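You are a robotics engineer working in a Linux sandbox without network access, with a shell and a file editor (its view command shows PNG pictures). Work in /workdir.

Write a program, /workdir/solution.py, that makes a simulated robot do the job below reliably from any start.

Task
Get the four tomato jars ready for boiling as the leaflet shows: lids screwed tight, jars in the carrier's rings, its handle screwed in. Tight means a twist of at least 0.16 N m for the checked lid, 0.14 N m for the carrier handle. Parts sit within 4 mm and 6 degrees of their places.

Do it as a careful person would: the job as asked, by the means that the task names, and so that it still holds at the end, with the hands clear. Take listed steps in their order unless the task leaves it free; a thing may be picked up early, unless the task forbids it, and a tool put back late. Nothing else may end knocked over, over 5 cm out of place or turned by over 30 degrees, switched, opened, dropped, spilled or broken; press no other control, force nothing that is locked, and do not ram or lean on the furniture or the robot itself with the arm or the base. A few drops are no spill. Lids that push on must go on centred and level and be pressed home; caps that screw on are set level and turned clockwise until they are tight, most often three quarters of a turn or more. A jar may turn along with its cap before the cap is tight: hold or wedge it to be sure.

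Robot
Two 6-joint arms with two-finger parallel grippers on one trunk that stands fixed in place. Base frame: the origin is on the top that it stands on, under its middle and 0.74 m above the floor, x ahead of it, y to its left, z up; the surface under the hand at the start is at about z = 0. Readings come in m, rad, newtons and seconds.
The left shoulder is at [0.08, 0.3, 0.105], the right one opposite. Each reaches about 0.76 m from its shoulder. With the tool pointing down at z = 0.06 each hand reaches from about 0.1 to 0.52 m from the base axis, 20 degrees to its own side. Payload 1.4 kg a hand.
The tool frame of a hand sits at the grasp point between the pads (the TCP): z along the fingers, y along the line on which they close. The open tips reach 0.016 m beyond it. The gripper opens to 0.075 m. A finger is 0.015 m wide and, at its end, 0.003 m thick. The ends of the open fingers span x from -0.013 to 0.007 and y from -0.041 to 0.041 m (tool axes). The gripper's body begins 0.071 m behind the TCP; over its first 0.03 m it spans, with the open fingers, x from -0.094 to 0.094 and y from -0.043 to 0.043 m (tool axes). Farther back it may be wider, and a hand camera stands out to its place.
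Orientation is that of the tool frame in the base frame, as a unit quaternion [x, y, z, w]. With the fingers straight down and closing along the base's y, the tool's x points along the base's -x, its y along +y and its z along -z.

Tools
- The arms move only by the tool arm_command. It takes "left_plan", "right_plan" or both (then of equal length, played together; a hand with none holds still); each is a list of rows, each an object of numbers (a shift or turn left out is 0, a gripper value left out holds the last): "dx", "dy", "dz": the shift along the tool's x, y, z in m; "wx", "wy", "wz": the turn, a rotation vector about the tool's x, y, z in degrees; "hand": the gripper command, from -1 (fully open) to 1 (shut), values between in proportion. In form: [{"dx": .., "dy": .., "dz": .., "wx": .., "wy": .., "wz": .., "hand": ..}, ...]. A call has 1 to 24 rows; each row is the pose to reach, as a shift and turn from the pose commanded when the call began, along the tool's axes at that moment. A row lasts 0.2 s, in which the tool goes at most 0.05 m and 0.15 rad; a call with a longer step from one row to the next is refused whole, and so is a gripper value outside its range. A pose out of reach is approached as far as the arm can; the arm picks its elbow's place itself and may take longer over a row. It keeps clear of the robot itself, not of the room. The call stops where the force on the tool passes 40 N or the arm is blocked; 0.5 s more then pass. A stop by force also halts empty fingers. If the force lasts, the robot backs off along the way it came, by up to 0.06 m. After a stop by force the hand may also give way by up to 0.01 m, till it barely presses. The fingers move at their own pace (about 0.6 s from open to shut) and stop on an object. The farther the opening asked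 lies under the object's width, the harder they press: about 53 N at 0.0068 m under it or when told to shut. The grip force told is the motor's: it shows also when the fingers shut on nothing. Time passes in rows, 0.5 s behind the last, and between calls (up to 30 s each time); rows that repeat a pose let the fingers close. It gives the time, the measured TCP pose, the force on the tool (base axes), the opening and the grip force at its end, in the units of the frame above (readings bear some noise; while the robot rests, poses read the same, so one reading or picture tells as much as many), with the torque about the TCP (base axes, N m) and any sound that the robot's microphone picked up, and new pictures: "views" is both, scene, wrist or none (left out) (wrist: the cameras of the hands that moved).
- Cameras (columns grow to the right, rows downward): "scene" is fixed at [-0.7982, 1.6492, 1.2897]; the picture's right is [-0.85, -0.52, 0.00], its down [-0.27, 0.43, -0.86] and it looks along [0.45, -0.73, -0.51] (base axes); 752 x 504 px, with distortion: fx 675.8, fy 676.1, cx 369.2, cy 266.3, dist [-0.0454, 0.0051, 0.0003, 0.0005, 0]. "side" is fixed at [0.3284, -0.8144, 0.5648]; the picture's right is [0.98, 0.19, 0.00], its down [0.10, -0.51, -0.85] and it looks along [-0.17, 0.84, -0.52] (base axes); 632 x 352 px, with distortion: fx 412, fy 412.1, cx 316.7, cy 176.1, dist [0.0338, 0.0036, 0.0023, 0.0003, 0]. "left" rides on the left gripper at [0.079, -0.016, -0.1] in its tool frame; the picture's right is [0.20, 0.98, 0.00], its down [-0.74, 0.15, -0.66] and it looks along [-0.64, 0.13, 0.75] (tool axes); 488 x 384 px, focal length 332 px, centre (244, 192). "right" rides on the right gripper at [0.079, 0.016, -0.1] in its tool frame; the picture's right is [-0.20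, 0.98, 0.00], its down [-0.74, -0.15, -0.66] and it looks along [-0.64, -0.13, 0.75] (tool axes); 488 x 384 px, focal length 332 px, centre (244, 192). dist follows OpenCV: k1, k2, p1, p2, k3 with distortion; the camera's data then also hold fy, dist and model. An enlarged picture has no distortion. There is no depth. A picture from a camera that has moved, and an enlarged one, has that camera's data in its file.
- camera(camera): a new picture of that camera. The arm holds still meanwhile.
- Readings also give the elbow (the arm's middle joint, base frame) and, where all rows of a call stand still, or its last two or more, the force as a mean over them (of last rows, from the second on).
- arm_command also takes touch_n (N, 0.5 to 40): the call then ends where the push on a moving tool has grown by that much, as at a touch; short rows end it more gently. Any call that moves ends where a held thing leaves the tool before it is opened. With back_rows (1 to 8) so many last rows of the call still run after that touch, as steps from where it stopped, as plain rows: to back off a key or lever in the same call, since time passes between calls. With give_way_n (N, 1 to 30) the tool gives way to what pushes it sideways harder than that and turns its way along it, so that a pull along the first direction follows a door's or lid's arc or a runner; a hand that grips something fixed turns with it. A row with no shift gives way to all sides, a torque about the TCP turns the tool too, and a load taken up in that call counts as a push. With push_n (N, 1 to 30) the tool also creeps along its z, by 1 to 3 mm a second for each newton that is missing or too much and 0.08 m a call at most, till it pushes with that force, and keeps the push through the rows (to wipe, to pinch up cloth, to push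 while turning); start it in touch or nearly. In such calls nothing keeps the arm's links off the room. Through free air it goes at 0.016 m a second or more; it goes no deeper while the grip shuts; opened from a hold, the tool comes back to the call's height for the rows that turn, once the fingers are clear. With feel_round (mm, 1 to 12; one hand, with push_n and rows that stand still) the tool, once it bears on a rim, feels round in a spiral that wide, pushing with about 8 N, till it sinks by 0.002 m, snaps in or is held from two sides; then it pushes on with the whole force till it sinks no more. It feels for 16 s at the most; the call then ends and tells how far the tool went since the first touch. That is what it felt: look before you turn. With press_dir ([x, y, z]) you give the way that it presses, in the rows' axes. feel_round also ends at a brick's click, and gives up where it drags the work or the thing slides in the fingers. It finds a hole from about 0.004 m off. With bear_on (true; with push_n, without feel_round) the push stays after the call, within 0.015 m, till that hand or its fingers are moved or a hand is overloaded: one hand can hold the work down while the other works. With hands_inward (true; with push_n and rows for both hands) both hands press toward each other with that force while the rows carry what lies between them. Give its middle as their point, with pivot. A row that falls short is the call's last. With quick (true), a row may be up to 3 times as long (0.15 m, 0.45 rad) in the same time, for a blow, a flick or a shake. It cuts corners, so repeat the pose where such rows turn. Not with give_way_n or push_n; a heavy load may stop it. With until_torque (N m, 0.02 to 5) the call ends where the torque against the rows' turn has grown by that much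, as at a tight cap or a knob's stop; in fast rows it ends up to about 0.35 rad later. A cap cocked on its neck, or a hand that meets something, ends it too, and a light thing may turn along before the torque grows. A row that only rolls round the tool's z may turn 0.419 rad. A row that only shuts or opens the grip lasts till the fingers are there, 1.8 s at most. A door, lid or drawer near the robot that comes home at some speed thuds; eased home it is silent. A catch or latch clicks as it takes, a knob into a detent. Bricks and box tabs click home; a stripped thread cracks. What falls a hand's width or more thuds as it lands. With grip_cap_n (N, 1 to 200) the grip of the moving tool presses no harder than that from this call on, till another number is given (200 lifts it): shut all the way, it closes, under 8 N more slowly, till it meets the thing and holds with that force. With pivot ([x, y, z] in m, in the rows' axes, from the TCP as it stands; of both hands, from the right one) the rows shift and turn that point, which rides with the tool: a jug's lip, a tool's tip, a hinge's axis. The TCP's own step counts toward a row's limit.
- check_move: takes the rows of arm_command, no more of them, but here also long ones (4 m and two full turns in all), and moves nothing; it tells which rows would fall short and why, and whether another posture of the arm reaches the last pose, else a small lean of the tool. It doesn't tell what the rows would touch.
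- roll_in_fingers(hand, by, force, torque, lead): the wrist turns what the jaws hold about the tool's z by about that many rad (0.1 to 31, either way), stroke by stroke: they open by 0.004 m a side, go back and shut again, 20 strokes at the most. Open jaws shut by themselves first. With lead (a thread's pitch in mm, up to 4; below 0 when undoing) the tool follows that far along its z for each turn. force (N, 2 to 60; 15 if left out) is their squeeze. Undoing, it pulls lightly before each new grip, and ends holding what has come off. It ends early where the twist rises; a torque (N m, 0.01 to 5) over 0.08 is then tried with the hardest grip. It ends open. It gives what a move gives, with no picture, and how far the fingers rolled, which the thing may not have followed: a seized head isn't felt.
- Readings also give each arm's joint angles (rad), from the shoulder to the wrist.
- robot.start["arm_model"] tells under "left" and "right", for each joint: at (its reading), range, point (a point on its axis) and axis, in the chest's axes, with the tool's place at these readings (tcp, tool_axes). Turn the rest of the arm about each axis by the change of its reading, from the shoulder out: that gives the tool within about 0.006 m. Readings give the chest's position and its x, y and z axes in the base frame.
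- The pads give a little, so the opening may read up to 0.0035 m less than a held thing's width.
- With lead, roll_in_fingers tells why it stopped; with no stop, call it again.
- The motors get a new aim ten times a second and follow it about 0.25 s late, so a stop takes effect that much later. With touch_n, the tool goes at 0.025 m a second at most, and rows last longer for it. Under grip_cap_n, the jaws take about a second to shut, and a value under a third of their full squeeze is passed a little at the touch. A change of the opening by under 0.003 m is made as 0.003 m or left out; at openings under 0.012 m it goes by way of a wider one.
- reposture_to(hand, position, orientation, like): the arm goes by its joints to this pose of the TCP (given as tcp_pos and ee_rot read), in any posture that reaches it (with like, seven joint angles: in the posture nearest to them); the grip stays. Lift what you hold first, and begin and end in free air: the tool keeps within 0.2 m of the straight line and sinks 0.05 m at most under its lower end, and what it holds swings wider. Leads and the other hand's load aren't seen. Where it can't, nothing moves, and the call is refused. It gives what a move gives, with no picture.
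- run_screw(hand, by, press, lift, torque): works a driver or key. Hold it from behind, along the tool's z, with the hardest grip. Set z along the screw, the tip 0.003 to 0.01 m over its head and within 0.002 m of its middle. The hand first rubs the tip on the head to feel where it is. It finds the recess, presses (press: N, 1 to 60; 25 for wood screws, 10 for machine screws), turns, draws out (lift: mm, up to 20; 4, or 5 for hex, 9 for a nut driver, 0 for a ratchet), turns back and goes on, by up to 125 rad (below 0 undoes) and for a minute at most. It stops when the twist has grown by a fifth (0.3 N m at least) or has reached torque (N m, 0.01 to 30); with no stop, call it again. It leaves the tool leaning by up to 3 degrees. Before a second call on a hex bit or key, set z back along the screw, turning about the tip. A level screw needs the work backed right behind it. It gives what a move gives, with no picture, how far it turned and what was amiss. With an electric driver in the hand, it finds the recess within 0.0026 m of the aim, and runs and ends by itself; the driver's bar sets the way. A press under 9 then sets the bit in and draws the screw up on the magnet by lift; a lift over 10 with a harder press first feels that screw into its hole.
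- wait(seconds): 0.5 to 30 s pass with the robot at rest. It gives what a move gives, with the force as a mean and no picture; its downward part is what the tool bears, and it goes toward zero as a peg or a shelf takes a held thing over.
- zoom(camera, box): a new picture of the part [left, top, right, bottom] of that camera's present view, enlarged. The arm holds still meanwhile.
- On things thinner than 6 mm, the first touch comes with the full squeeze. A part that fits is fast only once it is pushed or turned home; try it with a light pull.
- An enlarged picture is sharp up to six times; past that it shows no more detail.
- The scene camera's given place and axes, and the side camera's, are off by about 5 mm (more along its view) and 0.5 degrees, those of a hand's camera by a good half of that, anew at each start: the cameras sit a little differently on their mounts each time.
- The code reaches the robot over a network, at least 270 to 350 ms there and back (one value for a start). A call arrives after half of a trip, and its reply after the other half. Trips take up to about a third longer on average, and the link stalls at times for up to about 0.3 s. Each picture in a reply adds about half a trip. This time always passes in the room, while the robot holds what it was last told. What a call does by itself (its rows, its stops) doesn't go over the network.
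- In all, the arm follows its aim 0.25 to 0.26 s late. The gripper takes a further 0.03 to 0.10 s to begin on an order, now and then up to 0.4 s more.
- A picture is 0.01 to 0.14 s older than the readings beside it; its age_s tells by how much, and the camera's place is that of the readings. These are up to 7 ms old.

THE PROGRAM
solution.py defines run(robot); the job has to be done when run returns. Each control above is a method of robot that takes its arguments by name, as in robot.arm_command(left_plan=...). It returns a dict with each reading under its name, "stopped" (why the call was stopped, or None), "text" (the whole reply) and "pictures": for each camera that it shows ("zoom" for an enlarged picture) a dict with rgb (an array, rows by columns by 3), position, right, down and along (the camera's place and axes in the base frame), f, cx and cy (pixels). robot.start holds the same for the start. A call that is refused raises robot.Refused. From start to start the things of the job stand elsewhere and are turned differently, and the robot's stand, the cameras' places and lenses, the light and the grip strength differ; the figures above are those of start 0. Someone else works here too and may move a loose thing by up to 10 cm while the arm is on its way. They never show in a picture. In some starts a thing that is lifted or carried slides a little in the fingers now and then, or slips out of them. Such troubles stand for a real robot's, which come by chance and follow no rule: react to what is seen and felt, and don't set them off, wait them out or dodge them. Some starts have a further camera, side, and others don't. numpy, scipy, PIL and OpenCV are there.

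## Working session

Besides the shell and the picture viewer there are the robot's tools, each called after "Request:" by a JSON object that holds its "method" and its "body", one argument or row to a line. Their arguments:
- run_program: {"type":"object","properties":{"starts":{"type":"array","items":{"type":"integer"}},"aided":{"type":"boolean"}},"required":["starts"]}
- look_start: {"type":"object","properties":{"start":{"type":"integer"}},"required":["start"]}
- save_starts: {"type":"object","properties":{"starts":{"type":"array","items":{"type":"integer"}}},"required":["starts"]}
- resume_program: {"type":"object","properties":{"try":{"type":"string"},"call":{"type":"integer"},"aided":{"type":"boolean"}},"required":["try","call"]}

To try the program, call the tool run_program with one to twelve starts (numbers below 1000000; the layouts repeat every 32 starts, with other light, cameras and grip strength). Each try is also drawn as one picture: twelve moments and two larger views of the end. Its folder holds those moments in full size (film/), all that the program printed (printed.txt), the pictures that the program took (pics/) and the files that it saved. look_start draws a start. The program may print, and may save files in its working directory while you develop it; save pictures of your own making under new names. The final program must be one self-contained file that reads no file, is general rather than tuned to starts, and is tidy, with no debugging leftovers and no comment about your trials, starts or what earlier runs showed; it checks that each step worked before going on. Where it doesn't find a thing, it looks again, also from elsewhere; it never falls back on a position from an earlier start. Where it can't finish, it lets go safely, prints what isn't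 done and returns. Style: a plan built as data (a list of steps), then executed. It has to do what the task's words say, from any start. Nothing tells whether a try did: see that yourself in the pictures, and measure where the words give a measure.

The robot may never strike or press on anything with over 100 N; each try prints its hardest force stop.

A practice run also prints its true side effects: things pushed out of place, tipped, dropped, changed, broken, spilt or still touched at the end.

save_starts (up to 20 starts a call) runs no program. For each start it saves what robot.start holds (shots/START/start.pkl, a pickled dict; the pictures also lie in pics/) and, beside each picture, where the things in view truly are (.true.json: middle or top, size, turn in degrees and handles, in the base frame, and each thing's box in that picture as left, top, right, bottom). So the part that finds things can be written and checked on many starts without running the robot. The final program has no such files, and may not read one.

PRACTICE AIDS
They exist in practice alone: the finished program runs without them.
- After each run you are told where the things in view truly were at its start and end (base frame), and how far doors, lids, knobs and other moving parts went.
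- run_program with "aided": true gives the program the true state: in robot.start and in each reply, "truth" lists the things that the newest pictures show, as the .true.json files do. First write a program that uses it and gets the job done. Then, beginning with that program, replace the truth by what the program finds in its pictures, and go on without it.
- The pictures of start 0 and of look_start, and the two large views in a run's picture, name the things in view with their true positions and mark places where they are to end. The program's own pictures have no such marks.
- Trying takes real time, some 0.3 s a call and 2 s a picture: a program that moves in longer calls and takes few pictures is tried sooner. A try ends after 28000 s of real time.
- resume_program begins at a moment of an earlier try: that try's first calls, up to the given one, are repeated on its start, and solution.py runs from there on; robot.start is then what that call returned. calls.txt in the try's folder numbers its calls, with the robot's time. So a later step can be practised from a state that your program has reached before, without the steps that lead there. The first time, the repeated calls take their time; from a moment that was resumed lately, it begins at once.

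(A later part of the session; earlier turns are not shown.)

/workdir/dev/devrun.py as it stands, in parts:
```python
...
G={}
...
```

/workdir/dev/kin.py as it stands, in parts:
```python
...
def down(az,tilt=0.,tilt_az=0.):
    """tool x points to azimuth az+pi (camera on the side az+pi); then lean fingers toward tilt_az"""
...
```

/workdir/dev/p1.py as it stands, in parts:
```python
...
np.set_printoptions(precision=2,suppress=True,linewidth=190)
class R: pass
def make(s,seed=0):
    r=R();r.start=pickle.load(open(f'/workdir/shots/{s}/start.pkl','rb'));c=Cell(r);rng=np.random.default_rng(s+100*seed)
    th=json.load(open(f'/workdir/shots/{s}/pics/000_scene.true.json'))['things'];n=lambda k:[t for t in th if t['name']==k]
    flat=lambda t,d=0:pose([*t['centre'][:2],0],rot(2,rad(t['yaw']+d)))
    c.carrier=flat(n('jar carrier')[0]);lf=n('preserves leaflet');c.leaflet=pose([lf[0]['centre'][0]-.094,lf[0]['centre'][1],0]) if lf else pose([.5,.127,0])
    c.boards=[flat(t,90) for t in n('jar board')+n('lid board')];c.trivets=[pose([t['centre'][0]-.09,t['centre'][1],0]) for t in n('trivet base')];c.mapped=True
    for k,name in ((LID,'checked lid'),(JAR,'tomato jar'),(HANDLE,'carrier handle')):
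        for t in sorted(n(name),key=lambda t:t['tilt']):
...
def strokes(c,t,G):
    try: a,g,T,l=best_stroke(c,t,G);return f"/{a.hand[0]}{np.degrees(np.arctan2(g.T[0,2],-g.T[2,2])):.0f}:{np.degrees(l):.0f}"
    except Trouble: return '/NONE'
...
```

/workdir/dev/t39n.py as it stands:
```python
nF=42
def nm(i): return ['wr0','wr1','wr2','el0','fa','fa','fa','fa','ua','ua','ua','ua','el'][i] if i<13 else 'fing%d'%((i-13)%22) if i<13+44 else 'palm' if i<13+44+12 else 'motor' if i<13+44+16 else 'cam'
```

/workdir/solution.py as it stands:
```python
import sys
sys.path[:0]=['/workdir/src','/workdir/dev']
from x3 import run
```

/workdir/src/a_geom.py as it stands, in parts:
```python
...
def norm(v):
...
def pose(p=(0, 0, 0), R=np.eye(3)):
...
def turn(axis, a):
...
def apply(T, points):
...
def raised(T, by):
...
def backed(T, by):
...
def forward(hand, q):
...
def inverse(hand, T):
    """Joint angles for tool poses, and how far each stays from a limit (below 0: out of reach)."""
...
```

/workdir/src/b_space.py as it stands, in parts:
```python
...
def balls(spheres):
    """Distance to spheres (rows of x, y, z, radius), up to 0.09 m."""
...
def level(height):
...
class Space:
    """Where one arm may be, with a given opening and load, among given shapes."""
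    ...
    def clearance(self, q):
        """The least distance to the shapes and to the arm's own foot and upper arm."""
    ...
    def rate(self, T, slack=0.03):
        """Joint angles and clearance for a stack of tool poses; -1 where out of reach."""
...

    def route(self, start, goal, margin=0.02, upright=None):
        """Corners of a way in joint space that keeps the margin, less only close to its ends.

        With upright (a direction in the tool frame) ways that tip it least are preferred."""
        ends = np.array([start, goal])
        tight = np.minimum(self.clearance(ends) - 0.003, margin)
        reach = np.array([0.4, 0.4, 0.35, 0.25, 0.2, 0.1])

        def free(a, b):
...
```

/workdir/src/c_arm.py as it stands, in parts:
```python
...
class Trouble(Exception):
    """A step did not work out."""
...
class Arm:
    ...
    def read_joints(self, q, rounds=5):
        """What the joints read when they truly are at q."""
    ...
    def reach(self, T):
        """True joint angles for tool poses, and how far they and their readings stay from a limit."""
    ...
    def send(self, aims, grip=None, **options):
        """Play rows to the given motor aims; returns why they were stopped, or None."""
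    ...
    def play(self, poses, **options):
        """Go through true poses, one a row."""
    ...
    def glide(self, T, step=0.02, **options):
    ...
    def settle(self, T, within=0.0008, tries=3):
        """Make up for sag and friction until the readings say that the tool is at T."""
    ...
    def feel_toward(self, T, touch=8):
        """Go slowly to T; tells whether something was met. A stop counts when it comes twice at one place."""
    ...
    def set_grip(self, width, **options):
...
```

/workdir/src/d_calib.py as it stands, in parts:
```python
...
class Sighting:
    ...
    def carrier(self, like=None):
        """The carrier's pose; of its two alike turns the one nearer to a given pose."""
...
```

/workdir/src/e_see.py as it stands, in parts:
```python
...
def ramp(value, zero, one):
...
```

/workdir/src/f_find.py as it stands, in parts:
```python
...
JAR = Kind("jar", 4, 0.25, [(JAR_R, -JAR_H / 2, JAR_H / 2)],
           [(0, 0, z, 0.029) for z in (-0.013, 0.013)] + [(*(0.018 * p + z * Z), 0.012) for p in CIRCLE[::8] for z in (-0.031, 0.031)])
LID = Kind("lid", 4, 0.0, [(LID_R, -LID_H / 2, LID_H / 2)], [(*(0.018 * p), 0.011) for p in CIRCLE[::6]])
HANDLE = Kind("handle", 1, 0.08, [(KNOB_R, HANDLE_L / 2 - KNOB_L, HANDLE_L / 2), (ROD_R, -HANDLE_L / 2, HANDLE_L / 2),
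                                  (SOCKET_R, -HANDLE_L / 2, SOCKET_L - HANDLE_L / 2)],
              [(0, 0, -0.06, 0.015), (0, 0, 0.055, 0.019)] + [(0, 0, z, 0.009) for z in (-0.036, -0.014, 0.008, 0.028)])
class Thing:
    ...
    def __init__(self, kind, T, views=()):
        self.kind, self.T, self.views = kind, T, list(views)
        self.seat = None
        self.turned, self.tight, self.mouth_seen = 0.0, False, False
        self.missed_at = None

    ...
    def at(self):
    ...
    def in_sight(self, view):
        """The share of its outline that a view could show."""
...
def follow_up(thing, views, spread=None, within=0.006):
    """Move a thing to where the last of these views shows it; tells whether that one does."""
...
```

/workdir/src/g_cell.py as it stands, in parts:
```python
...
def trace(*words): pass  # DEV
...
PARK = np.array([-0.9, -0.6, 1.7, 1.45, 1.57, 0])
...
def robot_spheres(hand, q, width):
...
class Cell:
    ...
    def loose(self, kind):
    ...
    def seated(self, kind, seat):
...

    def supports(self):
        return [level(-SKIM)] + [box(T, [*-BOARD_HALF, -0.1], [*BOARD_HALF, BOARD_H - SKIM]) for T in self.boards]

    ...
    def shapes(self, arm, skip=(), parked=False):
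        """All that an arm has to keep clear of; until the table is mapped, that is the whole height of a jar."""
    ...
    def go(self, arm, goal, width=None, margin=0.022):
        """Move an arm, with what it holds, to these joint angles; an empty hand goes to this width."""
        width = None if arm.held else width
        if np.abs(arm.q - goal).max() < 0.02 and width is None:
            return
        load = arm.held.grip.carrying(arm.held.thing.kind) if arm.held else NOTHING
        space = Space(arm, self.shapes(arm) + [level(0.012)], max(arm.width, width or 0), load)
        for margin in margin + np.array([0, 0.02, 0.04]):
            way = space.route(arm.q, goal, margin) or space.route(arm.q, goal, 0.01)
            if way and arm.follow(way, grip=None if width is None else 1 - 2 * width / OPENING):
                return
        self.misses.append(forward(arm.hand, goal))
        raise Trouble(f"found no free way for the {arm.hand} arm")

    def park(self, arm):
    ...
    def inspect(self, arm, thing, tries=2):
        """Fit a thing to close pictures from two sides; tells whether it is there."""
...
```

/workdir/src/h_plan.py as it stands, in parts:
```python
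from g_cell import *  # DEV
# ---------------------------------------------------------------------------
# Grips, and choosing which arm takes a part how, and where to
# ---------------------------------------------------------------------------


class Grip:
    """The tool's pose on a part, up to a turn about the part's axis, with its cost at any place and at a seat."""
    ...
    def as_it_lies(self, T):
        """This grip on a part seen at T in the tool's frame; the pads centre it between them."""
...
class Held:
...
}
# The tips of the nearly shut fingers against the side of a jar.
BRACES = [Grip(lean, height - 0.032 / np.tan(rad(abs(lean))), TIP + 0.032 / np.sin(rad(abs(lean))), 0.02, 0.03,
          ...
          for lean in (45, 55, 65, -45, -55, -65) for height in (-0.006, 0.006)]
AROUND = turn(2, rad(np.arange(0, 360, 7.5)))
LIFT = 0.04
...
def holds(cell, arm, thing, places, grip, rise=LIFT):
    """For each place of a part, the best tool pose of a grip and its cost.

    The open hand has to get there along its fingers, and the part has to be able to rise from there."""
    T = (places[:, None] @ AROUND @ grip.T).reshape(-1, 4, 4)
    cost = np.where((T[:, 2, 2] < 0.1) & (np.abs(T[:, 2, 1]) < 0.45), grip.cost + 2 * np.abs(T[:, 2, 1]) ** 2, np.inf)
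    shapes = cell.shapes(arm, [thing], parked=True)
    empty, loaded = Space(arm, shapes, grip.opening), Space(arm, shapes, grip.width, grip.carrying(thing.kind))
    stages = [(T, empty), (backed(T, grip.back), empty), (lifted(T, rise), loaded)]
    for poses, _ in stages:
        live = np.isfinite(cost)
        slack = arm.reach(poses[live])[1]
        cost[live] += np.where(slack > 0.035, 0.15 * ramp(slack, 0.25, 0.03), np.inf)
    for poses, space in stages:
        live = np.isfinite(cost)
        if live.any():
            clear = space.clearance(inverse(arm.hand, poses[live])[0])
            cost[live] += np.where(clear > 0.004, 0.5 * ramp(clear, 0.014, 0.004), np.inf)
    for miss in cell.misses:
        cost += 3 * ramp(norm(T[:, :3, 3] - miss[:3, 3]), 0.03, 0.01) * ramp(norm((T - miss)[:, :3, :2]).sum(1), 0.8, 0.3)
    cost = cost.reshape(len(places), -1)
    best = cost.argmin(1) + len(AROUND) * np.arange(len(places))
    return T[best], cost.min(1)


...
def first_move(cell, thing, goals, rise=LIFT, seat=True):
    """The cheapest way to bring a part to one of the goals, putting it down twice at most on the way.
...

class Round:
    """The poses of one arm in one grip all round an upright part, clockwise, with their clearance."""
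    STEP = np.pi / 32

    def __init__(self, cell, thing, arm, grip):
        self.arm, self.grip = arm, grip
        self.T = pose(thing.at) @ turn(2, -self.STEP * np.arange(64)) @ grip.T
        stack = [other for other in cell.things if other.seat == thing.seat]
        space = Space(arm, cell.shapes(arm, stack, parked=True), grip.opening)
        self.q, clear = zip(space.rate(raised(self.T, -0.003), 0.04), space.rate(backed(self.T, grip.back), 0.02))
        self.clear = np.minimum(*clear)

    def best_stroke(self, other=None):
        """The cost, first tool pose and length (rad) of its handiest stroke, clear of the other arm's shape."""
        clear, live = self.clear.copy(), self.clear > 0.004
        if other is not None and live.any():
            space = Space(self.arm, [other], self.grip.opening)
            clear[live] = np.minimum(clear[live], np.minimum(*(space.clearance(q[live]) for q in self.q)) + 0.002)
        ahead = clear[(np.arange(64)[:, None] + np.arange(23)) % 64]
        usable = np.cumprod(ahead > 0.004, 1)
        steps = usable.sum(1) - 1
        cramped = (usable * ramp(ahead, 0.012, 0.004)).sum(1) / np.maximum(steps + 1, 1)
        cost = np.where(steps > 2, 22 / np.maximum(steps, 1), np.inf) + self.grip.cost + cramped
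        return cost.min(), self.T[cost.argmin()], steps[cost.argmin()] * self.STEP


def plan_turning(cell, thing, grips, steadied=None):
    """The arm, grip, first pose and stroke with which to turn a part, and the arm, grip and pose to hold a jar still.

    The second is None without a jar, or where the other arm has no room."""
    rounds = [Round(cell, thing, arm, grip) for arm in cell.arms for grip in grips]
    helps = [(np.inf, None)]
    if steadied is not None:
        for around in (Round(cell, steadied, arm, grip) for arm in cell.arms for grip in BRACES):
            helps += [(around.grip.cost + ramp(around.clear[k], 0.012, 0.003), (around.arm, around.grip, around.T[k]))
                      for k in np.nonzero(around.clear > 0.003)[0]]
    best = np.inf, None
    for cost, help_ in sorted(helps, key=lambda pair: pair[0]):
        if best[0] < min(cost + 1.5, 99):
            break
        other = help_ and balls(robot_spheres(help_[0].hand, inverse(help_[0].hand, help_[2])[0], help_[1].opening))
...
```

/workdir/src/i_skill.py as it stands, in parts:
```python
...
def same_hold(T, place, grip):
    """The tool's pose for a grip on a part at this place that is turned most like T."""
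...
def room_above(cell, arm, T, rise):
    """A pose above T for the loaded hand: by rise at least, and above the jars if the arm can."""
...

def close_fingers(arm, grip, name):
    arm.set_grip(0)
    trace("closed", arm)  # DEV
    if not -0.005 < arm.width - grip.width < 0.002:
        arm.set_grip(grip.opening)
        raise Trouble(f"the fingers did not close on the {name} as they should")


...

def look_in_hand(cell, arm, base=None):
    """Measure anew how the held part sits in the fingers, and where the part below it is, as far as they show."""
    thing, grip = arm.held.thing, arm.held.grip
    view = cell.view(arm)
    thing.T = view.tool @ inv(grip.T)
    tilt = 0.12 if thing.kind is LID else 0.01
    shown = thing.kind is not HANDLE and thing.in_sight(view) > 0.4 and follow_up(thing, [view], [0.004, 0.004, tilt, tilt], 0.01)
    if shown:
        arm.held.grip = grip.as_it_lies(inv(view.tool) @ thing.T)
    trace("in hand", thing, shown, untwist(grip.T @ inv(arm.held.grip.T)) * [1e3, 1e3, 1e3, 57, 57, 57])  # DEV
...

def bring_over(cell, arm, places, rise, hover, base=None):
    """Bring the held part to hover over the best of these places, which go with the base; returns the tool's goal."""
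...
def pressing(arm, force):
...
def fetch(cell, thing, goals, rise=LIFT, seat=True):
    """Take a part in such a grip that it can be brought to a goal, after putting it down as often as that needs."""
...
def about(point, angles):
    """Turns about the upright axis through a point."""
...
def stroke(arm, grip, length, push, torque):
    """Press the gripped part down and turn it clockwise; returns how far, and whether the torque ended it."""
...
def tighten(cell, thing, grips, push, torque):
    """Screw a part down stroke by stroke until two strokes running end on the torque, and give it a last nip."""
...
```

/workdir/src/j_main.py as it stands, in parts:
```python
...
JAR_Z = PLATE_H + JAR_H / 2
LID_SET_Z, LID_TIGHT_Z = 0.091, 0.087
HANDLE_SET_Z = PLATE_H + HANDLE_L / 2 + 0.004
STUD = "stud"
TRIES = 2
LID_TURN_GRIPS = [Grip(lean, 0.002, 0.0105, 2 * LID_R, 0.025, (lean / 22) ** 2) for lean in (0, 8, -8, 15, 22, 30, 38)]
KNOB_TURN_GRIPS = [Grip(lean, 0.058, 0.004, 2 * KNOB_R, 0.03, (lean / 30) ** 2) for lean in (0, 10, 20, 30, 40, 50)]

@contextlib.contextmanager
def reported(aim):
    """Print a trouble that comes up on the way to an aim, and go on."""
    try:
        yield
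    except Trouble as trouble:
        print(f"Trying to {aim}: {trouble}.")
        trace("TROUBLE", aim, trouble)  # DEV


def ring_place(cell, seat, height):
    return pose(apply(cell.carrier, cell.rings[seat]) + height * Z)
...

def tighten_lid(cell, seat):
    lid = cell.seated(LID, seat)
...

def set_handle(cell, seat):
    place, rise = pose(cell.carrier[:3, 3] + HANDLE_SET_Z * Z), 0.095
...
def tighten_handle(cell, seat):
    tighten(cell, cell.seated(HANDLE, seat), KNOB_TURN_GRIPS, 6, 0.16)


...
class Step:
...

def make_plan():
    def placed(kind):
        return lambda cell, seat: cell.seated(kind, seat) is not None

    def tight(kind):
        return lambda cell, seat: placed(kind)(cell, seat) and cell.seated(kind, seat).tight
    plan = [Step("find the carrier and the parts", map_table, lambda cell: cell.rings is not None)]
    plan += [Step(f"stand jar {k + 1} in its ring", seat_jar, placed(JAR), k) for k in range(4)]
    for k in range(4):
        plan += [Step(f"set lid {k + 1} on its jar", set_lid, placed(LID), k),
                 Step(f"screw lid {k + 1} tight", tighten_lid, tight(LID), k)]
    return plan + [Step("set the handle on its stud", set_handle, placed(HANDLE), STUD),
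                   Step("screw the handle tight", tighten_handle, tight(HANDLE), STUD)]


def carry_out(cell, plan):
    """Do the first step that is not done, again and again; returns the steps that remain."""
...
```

```bash
cd /workdir && python3 - <<'E'
def sub(f,a,b):
    s=open(f).read();assert s.count(a)==1,(f,a,s.count(a));open(f,'w').write(s.replace(a,b))
def cut(f,a,b,new):
    s=open(f).read();i=s.index(a);j=s.index(b,i) if b else len(s);open(f,'w').write(s[:i]+new+s[j:])
cut('src/h_plan.py','# The tips of the nearly shut','AROUND =','''# Grips for turning, and for holding a jar still in its ring with the fingertips, 0.003 m short of its axis.
LID_TURNS = [Grip(lean, 0.002, 0.0112, 2 * LID_R, 0.025, (lean / 40) ** 2, play=0.012)
             for lean in (0, 8, -8, 15, -15, 22, 30, -30, 38, 45, 52)]
KNOB_TURNS = [Grip(lean, 0.058, 0.004, 2 * KNOB_R, 0.03, (lean / 30) ** 2) for lean in (0, 10, 20, 30, 40, 50)]
PINCHES = [Grip(lean, height - short / np.tan(rad(abs(lean))), TIP + short / np.sin(rad(abs(lean))), 2 * JAR_R, 0.03,
                (66 - abs(lean)) / 50 + (lean > 0), play=0.009)
           for lean in (-38, -45, -52, -59, -66, 52, 59, 66) for height in (-0.007, 0.002, 0.01, 0.015)
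           for short in [0.003 + 0.01 * np.cos(rad(lean))]]
''')
cut('src/h_plan.py','class Round:',None,'''class Round:
    """The poses of one arm in one grip all round an upright part, clockwise, with their clearance."""
    STEP = np.pi / 32

    def __init__(self, cell, thing, arm, grip):
        self.arm, self.grip = arm, grip
        self.T = pose(thing.at) @ turn(2, -self.STEP * np.arange(64)) @ grip.T
        stack = [other for other in cell.things if other.seat == thing.seat]
        space = Space(arm, cell.shapes(arm, stack, parked=True), grip.opening)
        self.q, clear = zip(space.rate(raised(self.T, -0.003), 0.04), space.rate(backed(self.T, grip.back), 0.02))
        self.clear, self.cost = np.minimum(*clear), grip.cost + cell.bad_luck(self.T)

    def best_stroke(self, enough, other=None):
        """The cost of its handiest stroke, clear of the other arm's shape, and its arm, grip, first pose and length."""
        clear, live = self.clear.copy(), self.clear > 0.004
        if other is not None and live.any():
            space = Space(self.arm, [other], self.grip.opening)
            clear[live] = np.minimum(clear[live], np.minimum(*(space.clearance(q[live]) for q in self.q)) + 0.005)
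        ahead = clear[(np.arange(64)[:, None] + np.arange(enough + 1)) % 64]
        usable = np.cumprod(ahead > 0.004, 1)
        steps = usable.sum(1) - 1
        cramped = 2 * (usable * ramp(ahead, 0.014, 0.004)).sum(1) / np.maximum(steps + 1, 1)
        cost = np.where(steps > 2, 2 * enough / np.maximum(steps, 1) - 2, np.inf) + self.cost + cramped
        return cost.min(), (self.arm, self.grip, self.T[cost.argmin()], steps[cost.argmin()] * self.STEP)


def plan_strokes(cell, thing, grips):
    """The arm, grip, first pose and length (rad) of the strokes with which to screw a part down."""
    cost, strokes = min((Round(cell, thing, arm, grip).best_stroke(22) for arm in cell.arms for grip in grips),
                        key=lambda pair: pair[0])
    if np.isinf(cost):
        raise Trouble(f"no arm has room to turn the {thing.kind.name}")
    return strokes


def plan_held_strokes(cell, lid, jar):
    """The arm, grip and pose with which to hold a jar still, and the strokes of the other arm on its lid."""
    pinches = [(around.cost[k] + ramp(around.clear[k], 0.012, 0.003), around, k)
               for around in (Round(cell, jar, arm, grip) for arm in cell.arms for grip in PINCHES)
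               for k in np.nonzero(around.clear > 0.003)[0]]
    turns = [Round(cell, lid, arm, grip) for arm in cell.arms for grip in LID_TURNS]
    least, best = np.inf, None
    for cost, pinch, k in sorted(pinches, key=lambda entry: entry[0]):
        if cost > least - 0.3:
            break
        other = balls(robot_spheres(pinch.arm.hand, inverse(pinch.arm.hand, pinch.T[k])[0], pinch.grip.opening))
        for around in turns:
            if around.arm is not pinch.arm and cost + around.grip.cost < least:
                more, strokes = around.best_stroke(6, other)
                if cost + more < least:
                    least, best = cost + more, ((pinch.arm, pinch.grip, pinch.T[k]), strokes)
    if best is None:
        raise Trouble("the hands have no room to hold the jar and turn its lid")
    trace("turning", round(least, 2), len(pinches))  # DEV
    return best
''')
sub('src/h_plan.py','''    for miss in cell.misses:
        cost += 3 * ramp(norm(T[:, :3, 3] - miss[:3, 3]), 0.03, 0.01) * ramp(norm((T - miss)[:, :3, :2]).sum(1), 0.8, 0.3)
    cost = cost.reshape(len(places), -1)
''','''    cost = (cost + cell.bad_luck(T)).reshape(len(places), -1)
''')
sub('src/g_cell.py','''    def supports(self):
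''','''    def bad_luck(self, T):
        """A cost for tool poses like those at which something went wrong."""
        return sum(3 * ramp(norm(T[:, :3, 3] - miss[:3, 3]), 0.03, 0.01) * ramp(norm((T - miss)[:, :3, :2]).sum(1), 0.8, 0.3)
                   for miss in self.misses) + np.zeros(len(T))

    def supports(self):
''')
cut('src/i_skill.py','def close_fingers','def look_in_hand','''def stand_before(cell, arm, grip, T):
    cell.go(arm, inverse(arm.hand, backed(T, grip.back))[0], grip.opening)


def close_fingers(arm, grip, name):
    arm.set_grip(0)
    trace("closed", arm)  # DEV
    if not -0.005 < arm.width - grip.width < 0.002:
        arm.set_grip(grip.opening)
        raise Trouble(f"the fingers did not close on the {name} as they should")


def take_hold(cell, arm, grip, T, name):
    """Move the open hand along its fingers to T, and close it there."""
    arm.settle(backed(T, grip.back), 0.002)
    cell.misses.append(T)
    if not arm.feel_toward(T, 9) or norm((arm.T - T)[:3, 3]) < 0.004:
        arm.settle(T)
    trace("at grip", arm, T)  # DEV
    if norm((arm.T - T)[:3, 3]) > 0.004:
        raise Trouble(f"the fingers met something on their way to the {name}")
    close_fingers(arm, grip, name)
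    cell.misses.pop()


def open_fingers(arm, grip, push=0):
    """Open, and take back a push at the same time."""
    arm.send(raised(arm.aim, 0.0002 * push)[None], grip=1 - 2 * grip.opening / OPENING)
    arm.aim = arm.read


def pick_up(cell, arm, thing, grip):
    """Take a part; tells False, with nothing touched, when a last look does not show it where it was."""
    T = best_hold(cell, arm, thing, thing.T[None], grip)[1]
    cell.park(cell.other(arm))
    stand_before(cell, arm, grip, T)
    view = cell.view(arm, thing.at, thing.kind.half + 0.03)
    if thing.in_sight(view) > 0.5:
        shown = follow_up(thing, thing.views + [view])
        trace("last look", thing, shown)  # DEV
        if not shown and (thing.missed_at is None or norm(thing.at - thing.missed_at) > 0.005):
            thing.missed_at = thing.at
            return False
        T = same_hold(T, thing.T, grip)
    take_hold(cell, arm, grip, T, thing.kind.name)
    arm.held = Held(thing, grip.as_it_lies(inv(arm.T) @ thing.T))
    if arm.glide(room_above(cell, arm, arm.T, LIFT), 0.015) not in (None, FELL_SHORT):
        raise Trouble(f"the {thing.kind.name} did not come up")
    return True


''')
sub('src/i_skill.py','''    arm.set_grip(grip.opening)
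    arm.aim = arm.read
    arm.glide(backed(thing.T''','''    open_fingers(arm, grip)
    arm.glide(backed(thing.T''')
cut('src/i_skill.py','def best_stroke',None,'''def stroke(arm, grip, length, pace, push, torque):
    """Press the gripped part down and turn it clockwise; returns how far, and whether the torque ended it."""
    arm.send(np.array([arm.aim] * (3 + push // 7)), **pressing(arm, push))
    start = arm.T
    angles = np.linspace(0, -length, min(int(np.ceil(abs(length) / pace)), 23) + 1)[1:]
    stopped = arm.play(about((start @ inv(grip.T))[:3, 3], angles) @ start, until_torque=torque, **pressing(arm, push))
    turned = start[:3, :3] @ arm.T[:3, :3].T
    trace("stroke", arm, round(float(np.degrees(np.arctan2(turned[1, 0], turned[0, 0])))), stopped and stopped[:60])  # DEV
    return np.arctan2(turned[1, 0], turned[0, 0]), bool(stopped) and "torque" in stopped


def screw(cell, thing, strokes, most, push, torque, pace=0.1):
    """Screw a part down until two strokes running end on the torque, by `most` rad at most; tells if they did."""
    arm, grip, first, length = strokes
    trace("strokes", arm.hand, round(float(np.degrees(np.arctan2(grip.T[0, 2], -grip.T[2, 2])))), round(float(np.degrees(length))))  # DEV
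    stand_before(cell, arm, grip, first)
    take_hold(cell, arm, grip, first, thing.kind.name)
    stops = 0
    while True:
        step = SLOW if stops else pace
        turned, stopped = stroke(arm, grip, min(length, 22 * step, most + 0.1), step, push, torque)
        stops = stopped * (1 + stops * (turned < 0.3))
        thing.turned, most = thing.turned + turned, most - max(turned, 0.2)
        open_fingers(arm, grip, push)
        if stops == 2 or most < 0:
            break
        arm.play(about(thing.at, np.linspace(-turned, 0, int(abs(turned) / 0.135) + 2)) @ first)
        arm.settle(first, 0.001)
        close_fingers(arm, grip, thing.kind.name)
    arm.glide(backed(about(thing.at, -turned) @ first, grip.back), 0.015)
    return stops == 2
''')
sub('src/i_skill.py','''# ---------------------------------------------------------------------------


def best_hold''','''# ---------------------------------------------------------------------------

SLOW = 0.035  # rad a row, for the end of a thread


def best_hold''')
cut('src/j_main.py','LID_TURN_GRIPS =','\n\n@contextlib','')
cut('src/j_main.py','def tighten_lid','def set_handle','''def run_lid_down(cell, seat):
    lid = cell.seated(LID, seat)
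    lid.T = pose([*lid.at[:2], LID_TIGHT_Z])
    strokes = plan_strokes(cell, lid, LID_TURNS)
    cell.park(cell.other(strokes[0]))
    screw(cell, lid, strokes, LID_TURN - lid.turned, 20, 0.16)
    lid.down = True


def tighten_lid(cell, seat):
    """One hand holds the jar while the other turns the lid."""
    lid, jar = cell.seated(LID, seat), cell.seated(JAR, seat)
    jar.T = pose([*lid.at[:2], JAR_Z])
    (helper, pinch, T), strokes = plan_held_strokes(cell, lid, jar)
    cell.park(strokes[0])
    stand_before(cell, helper, pinch, T)
    take_hold(cell, helper, pinch, T, "jar")
    tight = screw(cell, lid, strokes, 2 * np.pi, 8, LID_TORQUE, SLOW)
    cell.park(strokes[0])
    open_fingers(helper, pinch)
    helper.glide(backed(T, pinch.back), 0.015)
    if not tight:
        raise Trouble("the lid turns on and on")
    lid.tight = True


''')
sub('src/j_main.py','''    tighten(cell, cell.seated(HANDLE, seat), KNOB_TURN_GRIPS, 6, 0.16)
''','''    handle = cell.seated(HANDLE, seat)
    strokes = plan_strokes(cell, handle, KNOB_TURNS)
    cell.park(cell.other(strokes[0]))
    if not screw(cell, handle, strokes, HANDLE_TURN, 5, HANDLE_TORQUE):
        raise Trouble("the handle turns on and on")
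    handle.tight = True
''')
sub('src/j_main.py','''STUD = "stud"
''','''LID_TURN, HANDLE_TURN = rad(280), rad(9 * 360)
LID_TORQUE, HANDLE_TORQUE = 0.3, 0.25  # N m, with a margin for the friction of the joints
STUD = "stud"
''')
cut('src/j_main.py','def make_plan','def carry_out','''def make_plan():
    def is_(kind, state):
        return lambda cell, seat: bool(getattr(cell.seated(kind, seat), state, False))
    plan = [Step("find the carrier and the parts", map_table, lambda cell: cell.rings is not None)]
    plan += [Step(f"stand jar {k + 1} in its ring", seat_jar, is_(JAR, "upright"), k) for k in range(4)]
    for k in range(4):
        plan += [Step(f"set lid {k + 1} on its jar", set_lid, is_(LID, "upright"), k),
                 Step(f"screw lid {k + 1} down", run_lid_down, is_(LID, "down"), k),
                 Step(f"tighten lid {k + 1}", tighten_lid, is_(LID, "tight"), k)]
    return plan + [Step("set the handle on its stud", set_handle, is_(HANDLE, "upright"), STUD),
                   Step("screw the handle tight", tighten_handle, is_(HANDLE, "tight"), STUD)]


''')
sub('src/f_find.py','self.turned, self.tight, self.mouth_seen = 0.0, False, False','self.turned, self.down, self.tight, self.mouth_seen = 0.0, False, False, False')
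E
cd dev; cat > p3.py <<'E'
from p1 import *
import h_plan
def lean(g): return f"{np.degrees(np.arctan2(g.T[0,2],-g.T[2,2])):.0f}"
info=[]
h_plan.trace=lambda *w:info.append(w)
for s in eval(sys.argv[1]):
    c=make(s,0);t0=time.time();out=[]
    for k,j in enumerate(c.loose(JAR)): j.T=ring_place(c,k,JAR_Z);j.seat=k
    for k,l in enumerate(sorted(c.loose(LID),key=lambda t:norm(t.at-c.carrier[:3,3]))):
        l.T=ring_place(c,k,LID_TIGHT_Z);l.seat=k
        try: h,(a,g,T,ln)=plan_held_strokes(c,l,c.seated(JAR,k))
        except Trouble: out.append('NONE');continue
        q=lambda a,T:inverse(a.hand,T)[0];b=h[0]
        r1=Space(b,c.shapes(b)+[level(.012)],OPENING).route(PARK,q(b,backed(h[2],.03)),.022) is None
        b.read=forward(b.hand,b.read_joints(q(b,h[2])));b.width=.053
        r2=Space(a,c.shapes(a)+[level(.012)],OPENING).route(PARK,q(a,backed(T,.025)),.022) is None
        b.read=forward(b.hand,b.read_joints(PARK));b.width=OPENING
        out.append(f"{a.hand[0]}{lean(g)}:{np.degrees(ln):.0f}/{lean(h[1])},{(h[2][2,3]+h[2][2,2]*TIP)*1e3:.0f}({info[-1][1]:.1f}){'!h'*r1}{'!t'*r2}")
    print(s,*out,'%.0fs'%(time.time()-t0),flush=True)
E
(timeout 570 python3 p3.py "range(0,16)" > /tmp/o1 2>&1 &) ; timeout 570 python3 p3.py "range(16,32)" > /tmp/o2 2>&1; sleep 5; cat /tmp/o1 /tmp/o2
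```

```text
0 l30:34/-59,63(1.5) r22:34/-66,68(0.8) l15:34/-66,68(0.4) l0:34/-66,68(0.2) 5s
1 l-15:34/-52,62(1.8) r38:34/-52,54(1.5) l15:34/-66,68(0.4) r30:34/-66,68(0.8)!h 8s
2 l38:34/-52,62(2.2) r30:34/-59,63(1.5) r0:34/-66,68(0.2) l0:34/-66,68(0.2) 7s
3 l38:34/-52,67(3.2) r38:34/-59,63(1.4) l0:34/-66,68(0.3) r30:34/-66,68(0.8)!h 9s
4 l-15:34/-52,54(1.2) r30:34/-59,63(1.4) l15:34/-66,68(0.4) r38:34/-52,54(1.2) 7s
5 l38:34/-52,62(2.3) r15:34/-66,68(0.4) r30:34/-59,63(1.8) r22:34/-66,68(0.5) 5s
6 l30:34/-59,63(1.6) r0:34/-66,68(0.2) r30:34/-59,63(1.4) l0:34/-66,68(0.3) 8s
7 l38:34/-52,54(1.7) l30:34/-66,68(0.7) r52:34/-45,54(2.9) r0:34/-66,68(0.3) 7s
8 l38:34/-52,67(3.1) r38:34/-52,54(1.6) l0:34/-66,68(0.3) r30:34/-66,68(0.7) 7s
9 l0:34/-59,63(1.2) r30:34/-59,63(1.4) l0:34/-66,68(0.3) l15:34/-66,68(0.4) 7s
10 l30:34/-59,63(1.4) r15:34/-66,68(0.4) r30:34/-59,63(1.5) l0:34/-66,68(0.3) 5s
11 l30:34/-59,63(1.6) r38:34/-52,54(1.5) l15:34/-66,68(0.4) r22:34/-66,68(0.6) 6s
12 l0:34/-59,63(1.2) r38:34/-52,54(1.8) l0:34/-66,68(0.3) r30:34/-66,68(0.8) 6s
13 l0:34/-59,63(1.2) r30:34/-59,63(1.4) r8:34/-66,68(0.2) l0:34/-66,68(0.7) 7s
14 l30:34/-59,63(1.5) r30:34/-59,63(1.5) r0:34/-66,68(0.2) l0:34/-66,68(0.2) 7s
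15 l-8:34/-59,68(1.2) r0:34/-59,55(0.5) r30:34/-59,63(1.4) l0:34/-59,55(0.7)!h 11s
16 l52:34/-38,45(3.4) r38:34/-52,54(2.1) l0:34/-66,68(0.3) r38:34/-52,54(1.2) 7s
17 l30:34/-59,63(1.5) r0:34/-66,68(0.3)!h r0:34/-66,68(0.6) l0:34/-59,55(0.5) 8s
18 l0:34/-66,68(0.2) l0:34/-66,68(0.2) r30:34/-59,63(1.5) r22:34/-66,68(0.5)!h 6s
19 l38:34/-52,67(2.9) r-8:34/-59,63(0.5) l8:34/-66,68(0.2)!h r-15:34/-52,54(0.8) 8s
20 l38:34/-52,62(1.8) l15:34/-66,68(0.4)!h r8:34/-66,68(0.3) l52:34/-38,45(3.9)!h 13s
21 l38:34/-52,62(2.1) r30:34/-59,63(1.4) r0:34/-66,68(0.2) l0:34/-66,68(0.4) 7s
22 l-8:34/-59,63(0.6) l-15:34/-52,54(0.8) r30:34/-59,63(1.4) r-15:34/-59,55(1.2) 11s
23 l38:34/-52,62(2.0) r30:34/-59,63(1.5) r0:34/-66,68(0.2) l0:34/-66,68(0.3) 7s
24 l0:34/-59,63(0.8) r30:34/-59,63(1.4) r15:34/-66,68(1.0)!h r30:34/-59,63(1.1) 7s
25 l-15:34/-52,54(1.2) r30:34/-59,63(1.2) r8:34/-66,68(0.3) r38:34/-52,54(1.2) 7s
26 l-15:34/-45,54(1.7) l-8:34/-59,63(0.8) r30:34/-59,63(1.4) r15:34/-66,68(0.6)!h 12s
27 l-8:34/-45,54(1.6) r30:34/-59,63(1.3) r15:34/-66,68(0.9)!h r15:34/-66,68(0.4)!h 11s
28 l-15:34/-52,54(1.1) r30:34/-59,63(1.4) l15:34/-66,68(0.4)!h r38:34/-52,54(1.2) 8s
29 l-8:34/-52,54(0.8) r-8:22/-38,45(3.8) r30:34/-59,63(1.1) r15:34/-66,68(0.4)!h 14s
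30 l38:34/-52,62(2.2) r30:34/-59,63(1.5) r0:34/-66,68(0.2) l0:34/-66,68(0.3) 7s
31 l45:34/-45,62(2.5) r30:34/-59,63(1.4) r15:34/-66,68(0.4) r15:34/-66,68(0.4) 5s
```

```bash
cd /workdir/dev; cat > p6.py <<'E'
from p1 import *
from t39n import nm
for s,kk in ((1,3),(15,3),(17,1),(20,3),(27,2)):
    c=make(s,0)
    for k,j in enumerate(c.loose(JAR)): j.T=ring_place(c,k,JAR_Z);j.seat=k
    for k,l in enumerate(sorted(c.loose(LID),key=lambda t:norm(t.at-c.carrier[:3,3]))[:kk+1]): l.T=ring_place(c,k,LID_TIGHT_Z);l.seat=k
    h,_=plan_held_strokes(c,l,c.seated(JAR,kk));b=h[0];q=inverse(b.hand,backed(h[2],.03))[0]
    sp=Space(b,c.shapes(b)+[level(.012)],OPENING)
    print(s,b.hand,q,b.reach(backed(h[2],.03)[None])[1],'clear',sp.clearance(np.array([q,PARK]))*1e3,[(d,sp.rate(backed(h[2],d)[None])[1]*1e3) for d in (0,.05,.08,.11)])
    P=q+(PARK-q)*np.linspace(0,1,21)[:,None];print('   ',sp.clearance(P)*1e3)
E
python3 p6.py
```

```text
1 left [ 1.49 -0.22  2.8   0.6   2.72 -1.53] [0.15] clear [ 9.2 36. ] [(0, array([-3.])), (0.05, array([17.34])), (0.08, array([12.71])), (0.11, array([10.77]))]
    [  9.2   -2.58  -9.37 -10.26  -2.     8.12  15.37  24.17  24.53  35.42  36.    36.    36.    36.    36.    36.    36.    36.    36.    36.    36.  ]
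15 right [ 1.65  0.68  1.58  1.01  2.6  -1.42] [0.28] clear [12.31 36.  ] [(0, array([-3.14])), (0.05, array([3.78])), (0.08, array([-13.64])), (0.11, array([-31.19]))]
    [ 12.31 -14.45 -16.5  -11.    -3.91  20.51  36.    36.    36.    36.    36.    36.    36.    36.    36.    36.    36.    36.    36.    36.    36.  ]
17 left [ 1.64  0.78  1.47  1.06  2.72 -1.39] [0.15] clear [ 9.2 36. ] [(0, array([-3.])), (0.05, array([3.99])), (0.08, array([-13.01])), (0.11, array([-1000.]))]
    [  9.2  -11.52 -10.98 -10.06  -2.68  32.05  36.    36.    36.    36.    36.    36.    36.    36.    36.    36.    36.    36.    36.    36.    36.  ]
20 right [ 1.73 -0.36  2.56  0.77  2.21 -1.86] [0.2] clear [ 7. 36.] [(0, array([0.85])), (0.05, array([5.36])), (0.08, array([5.84])), (0.11, array([11.02]))]
    [  7.   -12.64 -19.    -9.96  -1.01  10.09  23.8   36.    36.    36.    36.    36.    36.    36.    36.    36.    36.    36.    36.    36.    36.  ]
27 left [ 2.01 -0.14  2.74  0.65  2.72 -1.45] [0.15] clear [ 7.68 36.  ] [(0, array([-3.])), (0.05, array([15.2])), (0.08, array([28.78])), (0.11, array([19.33]))]
    [  7.68 -11.79 -24.24 -22.73 -18.01 -17.71 -16.04  -6.28   9.63  27.09  36.    36.    36.    36.    36.    36.    36.    36.    36.    36.    36.  ]
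```

```bash
cd /workdir && cat > dev/ed.py <<'E'
def sub(f,a,b):
    f='/workdir/src/'+f+'.py';s=open(f).read();assert s.count(a)==1,(f,a,s.count(a));open(f,'w').write(s.replace(a,b))
def cut(f,a,b,new):
    f='/workdir/src/'+f+'.py';s=open(f).read();i=s.index(a);j=s.index(b,i) if b else len(s);open(f,'w').write(s[:i]+new+s[j:])
E
cd dev && python3 - <<'E'
from ed import *
cut('b_space','    def route(',None,'''    def route(self, start, goal, margin, rng):
        """Corners of a way in joint space that keeps the margin, less only close to its ends."""
        ends = np.array([start, goal])
        tight = np.minimum(self.clearance(ends) - 0.003, margin)
        slack = min(self.arm.reach(forward(self.hand, ends))[1].min(), 0.02) - 0.01
        reach = np.array([0.4, 0.4, 0.35, 0.25, 0.2, 0.1])

        def free(a, b):
            q = a + (b - a) * np.linspace(0, 1, int(np.abs(b - a) @ reach / 0.015) + 2)[:, None]
            need = np.minimum(margin, (tight + 0.1 * np.abs(q[:, None] - ends) @ reach).min(1))
            if (self.clearance(q[::-4]) < need[::-4]).any():
                return False
            again, spare = self.arm.reach(forward(self.hand, q))
            return np.abs(again - q).max() < 1e-3 and spare.min() > slack and (self.clearance(q) >= need).all()

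        def shortened(way):
            corners = [way[0]]
            while len(way) > 1:
                way = way[next(k for k in range(len(way) - 1, 0, -1) if k == 1 or free(way[0], way[k])):]
                corners.append(way[0])
            return corners

        if free(start, goal):
            return [start, goal]
        # Two trees of ways grow from the ends, by steps that tend upward and into open space, until they meet.
        trees = [[start]], [[goal]]
        for k in range(600):
            tree, other = trees[k % 2], trees[1 - k % 2]
            way = tree[int(len(tree) * rng.uniform() ** 0.7)]
            steps = rng.normal([0, -0.8, 0, 0.2, 0, 0], 1, (8, 6)) * rng.choice([0.04, 0.1, 0.25])
            options = np.clip(way[-1] + steps, Q_MIN + 0.05, Q_MAX - 0.04)
            q = options[np.minimum(self.clearance(options), margin + 0.01).argmax()]
            if free(way[-1], q):
                tree.append(way + [q])
                for far in (other[0], min(other, key=lambda far: np.abs(far[-1] - q) @ reach)):
                    if free(q, far[-1]):
                        return shortened((way + [q] + far[::-1])[::-1 if k % 2 else 1])
        return None
''')
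sub('g_cell','space.route(arm.q, goal, margin) or space.route(arm.q, goal, 0.01)','space.route(arm.q, goal, margin, self.rng) or space.route(arm.q, goal, 0.01, self.rng)')
E
sed -i 's/,\.022) is None/,.022,c.rng) is None/g' p1.py p3.py
python3 - <<'E'
s=open('/workdir/dev/p1.py').read()
s=s.replace("a,g,T,l=best_stroke(c,t,G)","a,g,T,l=plan_strokes(c,t,G)").replace('LID_TURN_GRIPS','LID_TURNS').replace('KNOB_TURN_GRIPS','KNOB_TURNS')
s=s.replace("class R: pass","""class R: pass
STAT=[];_route=Space.route
def route(s,a,b,*k):
    t=time.time();w=_route(s,a,b,*k);r=np.array([0.4,0.4,0.35,0.25,0.2,0.1])
    if w and len(w)>2: STAT.append((time.time()-t,len(w),(np.abs(np.diff(w,axis=0))@r).sum()-np.abs(a-b)@r))
    return w
Space.route=route
import atexit;atexit.register(lambda:STAT and print('routes',len(STAT),'mean',np.mean(STAT,0),'max',np.max(STAT,0)))""")
open('/workdir/dev/p1.py','w').write(s)
E
(timeout 570 python3 p3.py "[1,3,15,17,18,19,20,24,26,27,28,29]" > /tmp/o1 2>&1 &) ; timeout 570 python3 p1.py "[0,2,6,7,14,29]" 0 > /tmp/o2 2>&1; sleep 25; cat /tmp/o1 /tmp/o2
```

```text
1 l-15:34/-52,62(1.8) r38:34/-52,54(1.5) l15:34/-66,68(0.4) r30:34/-66,68(0.8) 6s
3 l38:34/-52,67(3.2) r38:34/-59,63(1.4) l0:34/-66,68(0.3) r30:34/-66,68(0.8) 6s
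15 l-8:34/-59,68(1.2) r0:34/-59,55(0.5) r30:34/-59,63(1.4) l0:34/-59,55(0.7)!h 11s
17 l30:34/-59,63(1.5) r0:34/-66,68(0.3) r0:34/-66,68(0.6) l0:34/-59,55(0.5) 7s
18 l0:34/-66,68(0.2) l0:34/-66,68(0.2) r30:34/-59,63(1.5) r22:34/-66,68(0.5) 4s
19 l38:34/-52,67(2.9) r-8:34/-59,63(0.5) l8:34/-66,68(0.2) r-15:34/-52,54(0.8) 7s
20 l38:34/-52,62(1.8) l15:34/-66,68(0.4) r8:34/-66,68(0.3) l52:34/-38,45(3.9) 10s
24 l0:34/-59,63(0.8) r30:34/-59,63(1.4) r15:34/-66,68(1.0) r30:34/-59,63(1.1) 5s
26 l-15:34/-45,54(1.7) l-8:34/-59,63(0.8) r30:34/-59,63(1.4) r15:34/-66,68(0.6) 9s
27 l-8:34/-45,54(1.6) r30:34/-59,63(1.3) r15:34/-66,68(0.9) r15:34/-66,68(0.4) 8s
28 l-15:34/-52,54(1.1) r30:34/-59,63(1.4) l15:34/-66,68(0.4) r38:34/-52,54(1.2) 6s
29 l-8:34/-52,54(0.8) r-8:22/-38,45(3.8) r30:34/-59,63(1.1) r15:34/-66,68(0.4) 10s
routes 40 mean [0.22 3.23 0.16] max [2.14 4.   0.49]
0 r-55^r0 l-10 l-10 l0 | r10/r8:124 l-10/l15:124 r0/l8:124 r-10/r8:124 | r-48/r20:118 27s
2 r-35^r0 l10 l0 l-120_l55^r10 | r10/r8:124 r20(1.7)/l8:124 r0/l8:124 r-10/l15:124 | r108_r90/l20:124 54s
6 r110_l-48^r0 l0 l0 l-120_l45^r0 | r0/l8:124 r0/l8:124 r-10/l8:124 r20/r8:124 | r90/l10:112 78s
7 r10 l-20 l-20 r-55^r0 | r0/r0:124 r-20(1.7)/r15:124 r0/r0:124 r0/r8:124 | r-56/r10:124 45s
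14 l-55^l10 l0 l0 l10 | r10/r8:124 r20(1.7)/l8:124 r0/l8:124 r-10/l15:124 | r-56/l20:124 25s
29 l0 l60^l0 l60^l0 l-50^l0 | l0/l0:124 r0/l0:124 r20(1.6)/l8:124 r-10/l15:124 | r90_r90/l10:124 99s
routes 38 mean [0.05 3.13 0.25] max [0.15 4.   1.15]
```

```bash
cd /workdir/dev && python3 - <<'E'
from ed import *
sub('g_cell','''    def bad_luck(self, T):
''','''    @contextlib.contextmanager
    def risking(self, T):
        """Remember a tool pose if the work there goes wrong."""
        try:
            yield
        except Trouble:
            self.misses.append(T)
            raise

    def bad_luck(self, T):
''')
sub('g_cell','''        self.misses.append(forward(arm.hand, goal))
''','')
sub('i_skill','''    cell.go(arm, inverse(arm.hand, backed(T, grip.back))[0], grip.opening)
''','''    with cell.risking(T):
        cell.go(arm, inverse(arm.hand, backed(T, grip.back))[0], grip.opening)
''')
cut('i_skill','''    arm.settle(backed(T, grip.back), 0.002)
    cell.misses''','\n\ndef open_fingers','''    with cell.risking(T):
        arm.settle(backed(T, grip.back), 0.002)
        if not arm.feel_toward(T, 9) or norm((arm.T - T)[:3, 3]) < 0.004:
            arm.settle(T)
        trace("at grip", arm, T)  # DEV
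        if norm((arm.T - T)[:3, 3]) > 0.004:
            raise Trouble(f"the fingers met something on their way to the {name}")
        close_fingers(arm, grip, name)
''')
E
cat > x4.py <<'E'
from devrun import *
def tr(r,n): return [x for x in r.truth if x['name']==n][0]
@runner
def run(cell):
    r=G['robot'];h=cell.loose(HANDLE)[0]
    place=pose(cell.carrier[:3,3]+HANDLE_SET_Z*Z);arm=first_move(cell,h,place[None],.095)[1]
    for k in range(4): cell.inspect(arm,cell.seated(LID,k))
    mid=np.mean([cell.seated(LID,k).at for k in range(4)],0);r.camera(camera='scene');print('centre',cell.carrier[:2,3]*1e3,mid*1e3,tr(r,'jar carrier')['centre'])
    place=pose([*mid[:2],0.084])
    arm=fetch(cell,h,place[None],.095);T=bring_over(cell,arm,place[None],.095,0.017);trace('MARK')
    scan(cell,arm,T,place)
def scan(cell,arm,T,place):
    r=G['robot'];grip=arm.held.grip;r.camera(camera='scene')
    def sock(): return (apply(arm.T@inv(grip.T),-HANDLE_L/2*Z)-[*place[:2,3],0])*1e3
    pts=[np.array([i+j/2,j*.866,0])*.002 for i in range(-4,5) for j in range(-4,5)];pts=sorted([p for p in pts if norm(p)<.0061],key=norm)
    for p in pts:
        here=pose(p)@T;arm.settle(raised(here,.014),.0004,3);a=sock()
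        s=arm.glide(raised(here,-.005),.005,touch_n=7);x=tr(r,'carrier handle')
        print((p[:2]*1e3),a,sock(),'T' if s else '-',x['centre'],x['tilt'],arm.force)
        arm.glide(raised(here,.014),.01)
    print(tr(r,'jar carrier')['centre'])
E
sed -i 's/from x3 import/from x4 import/' ../solution.py
```

```text
(no output)
```

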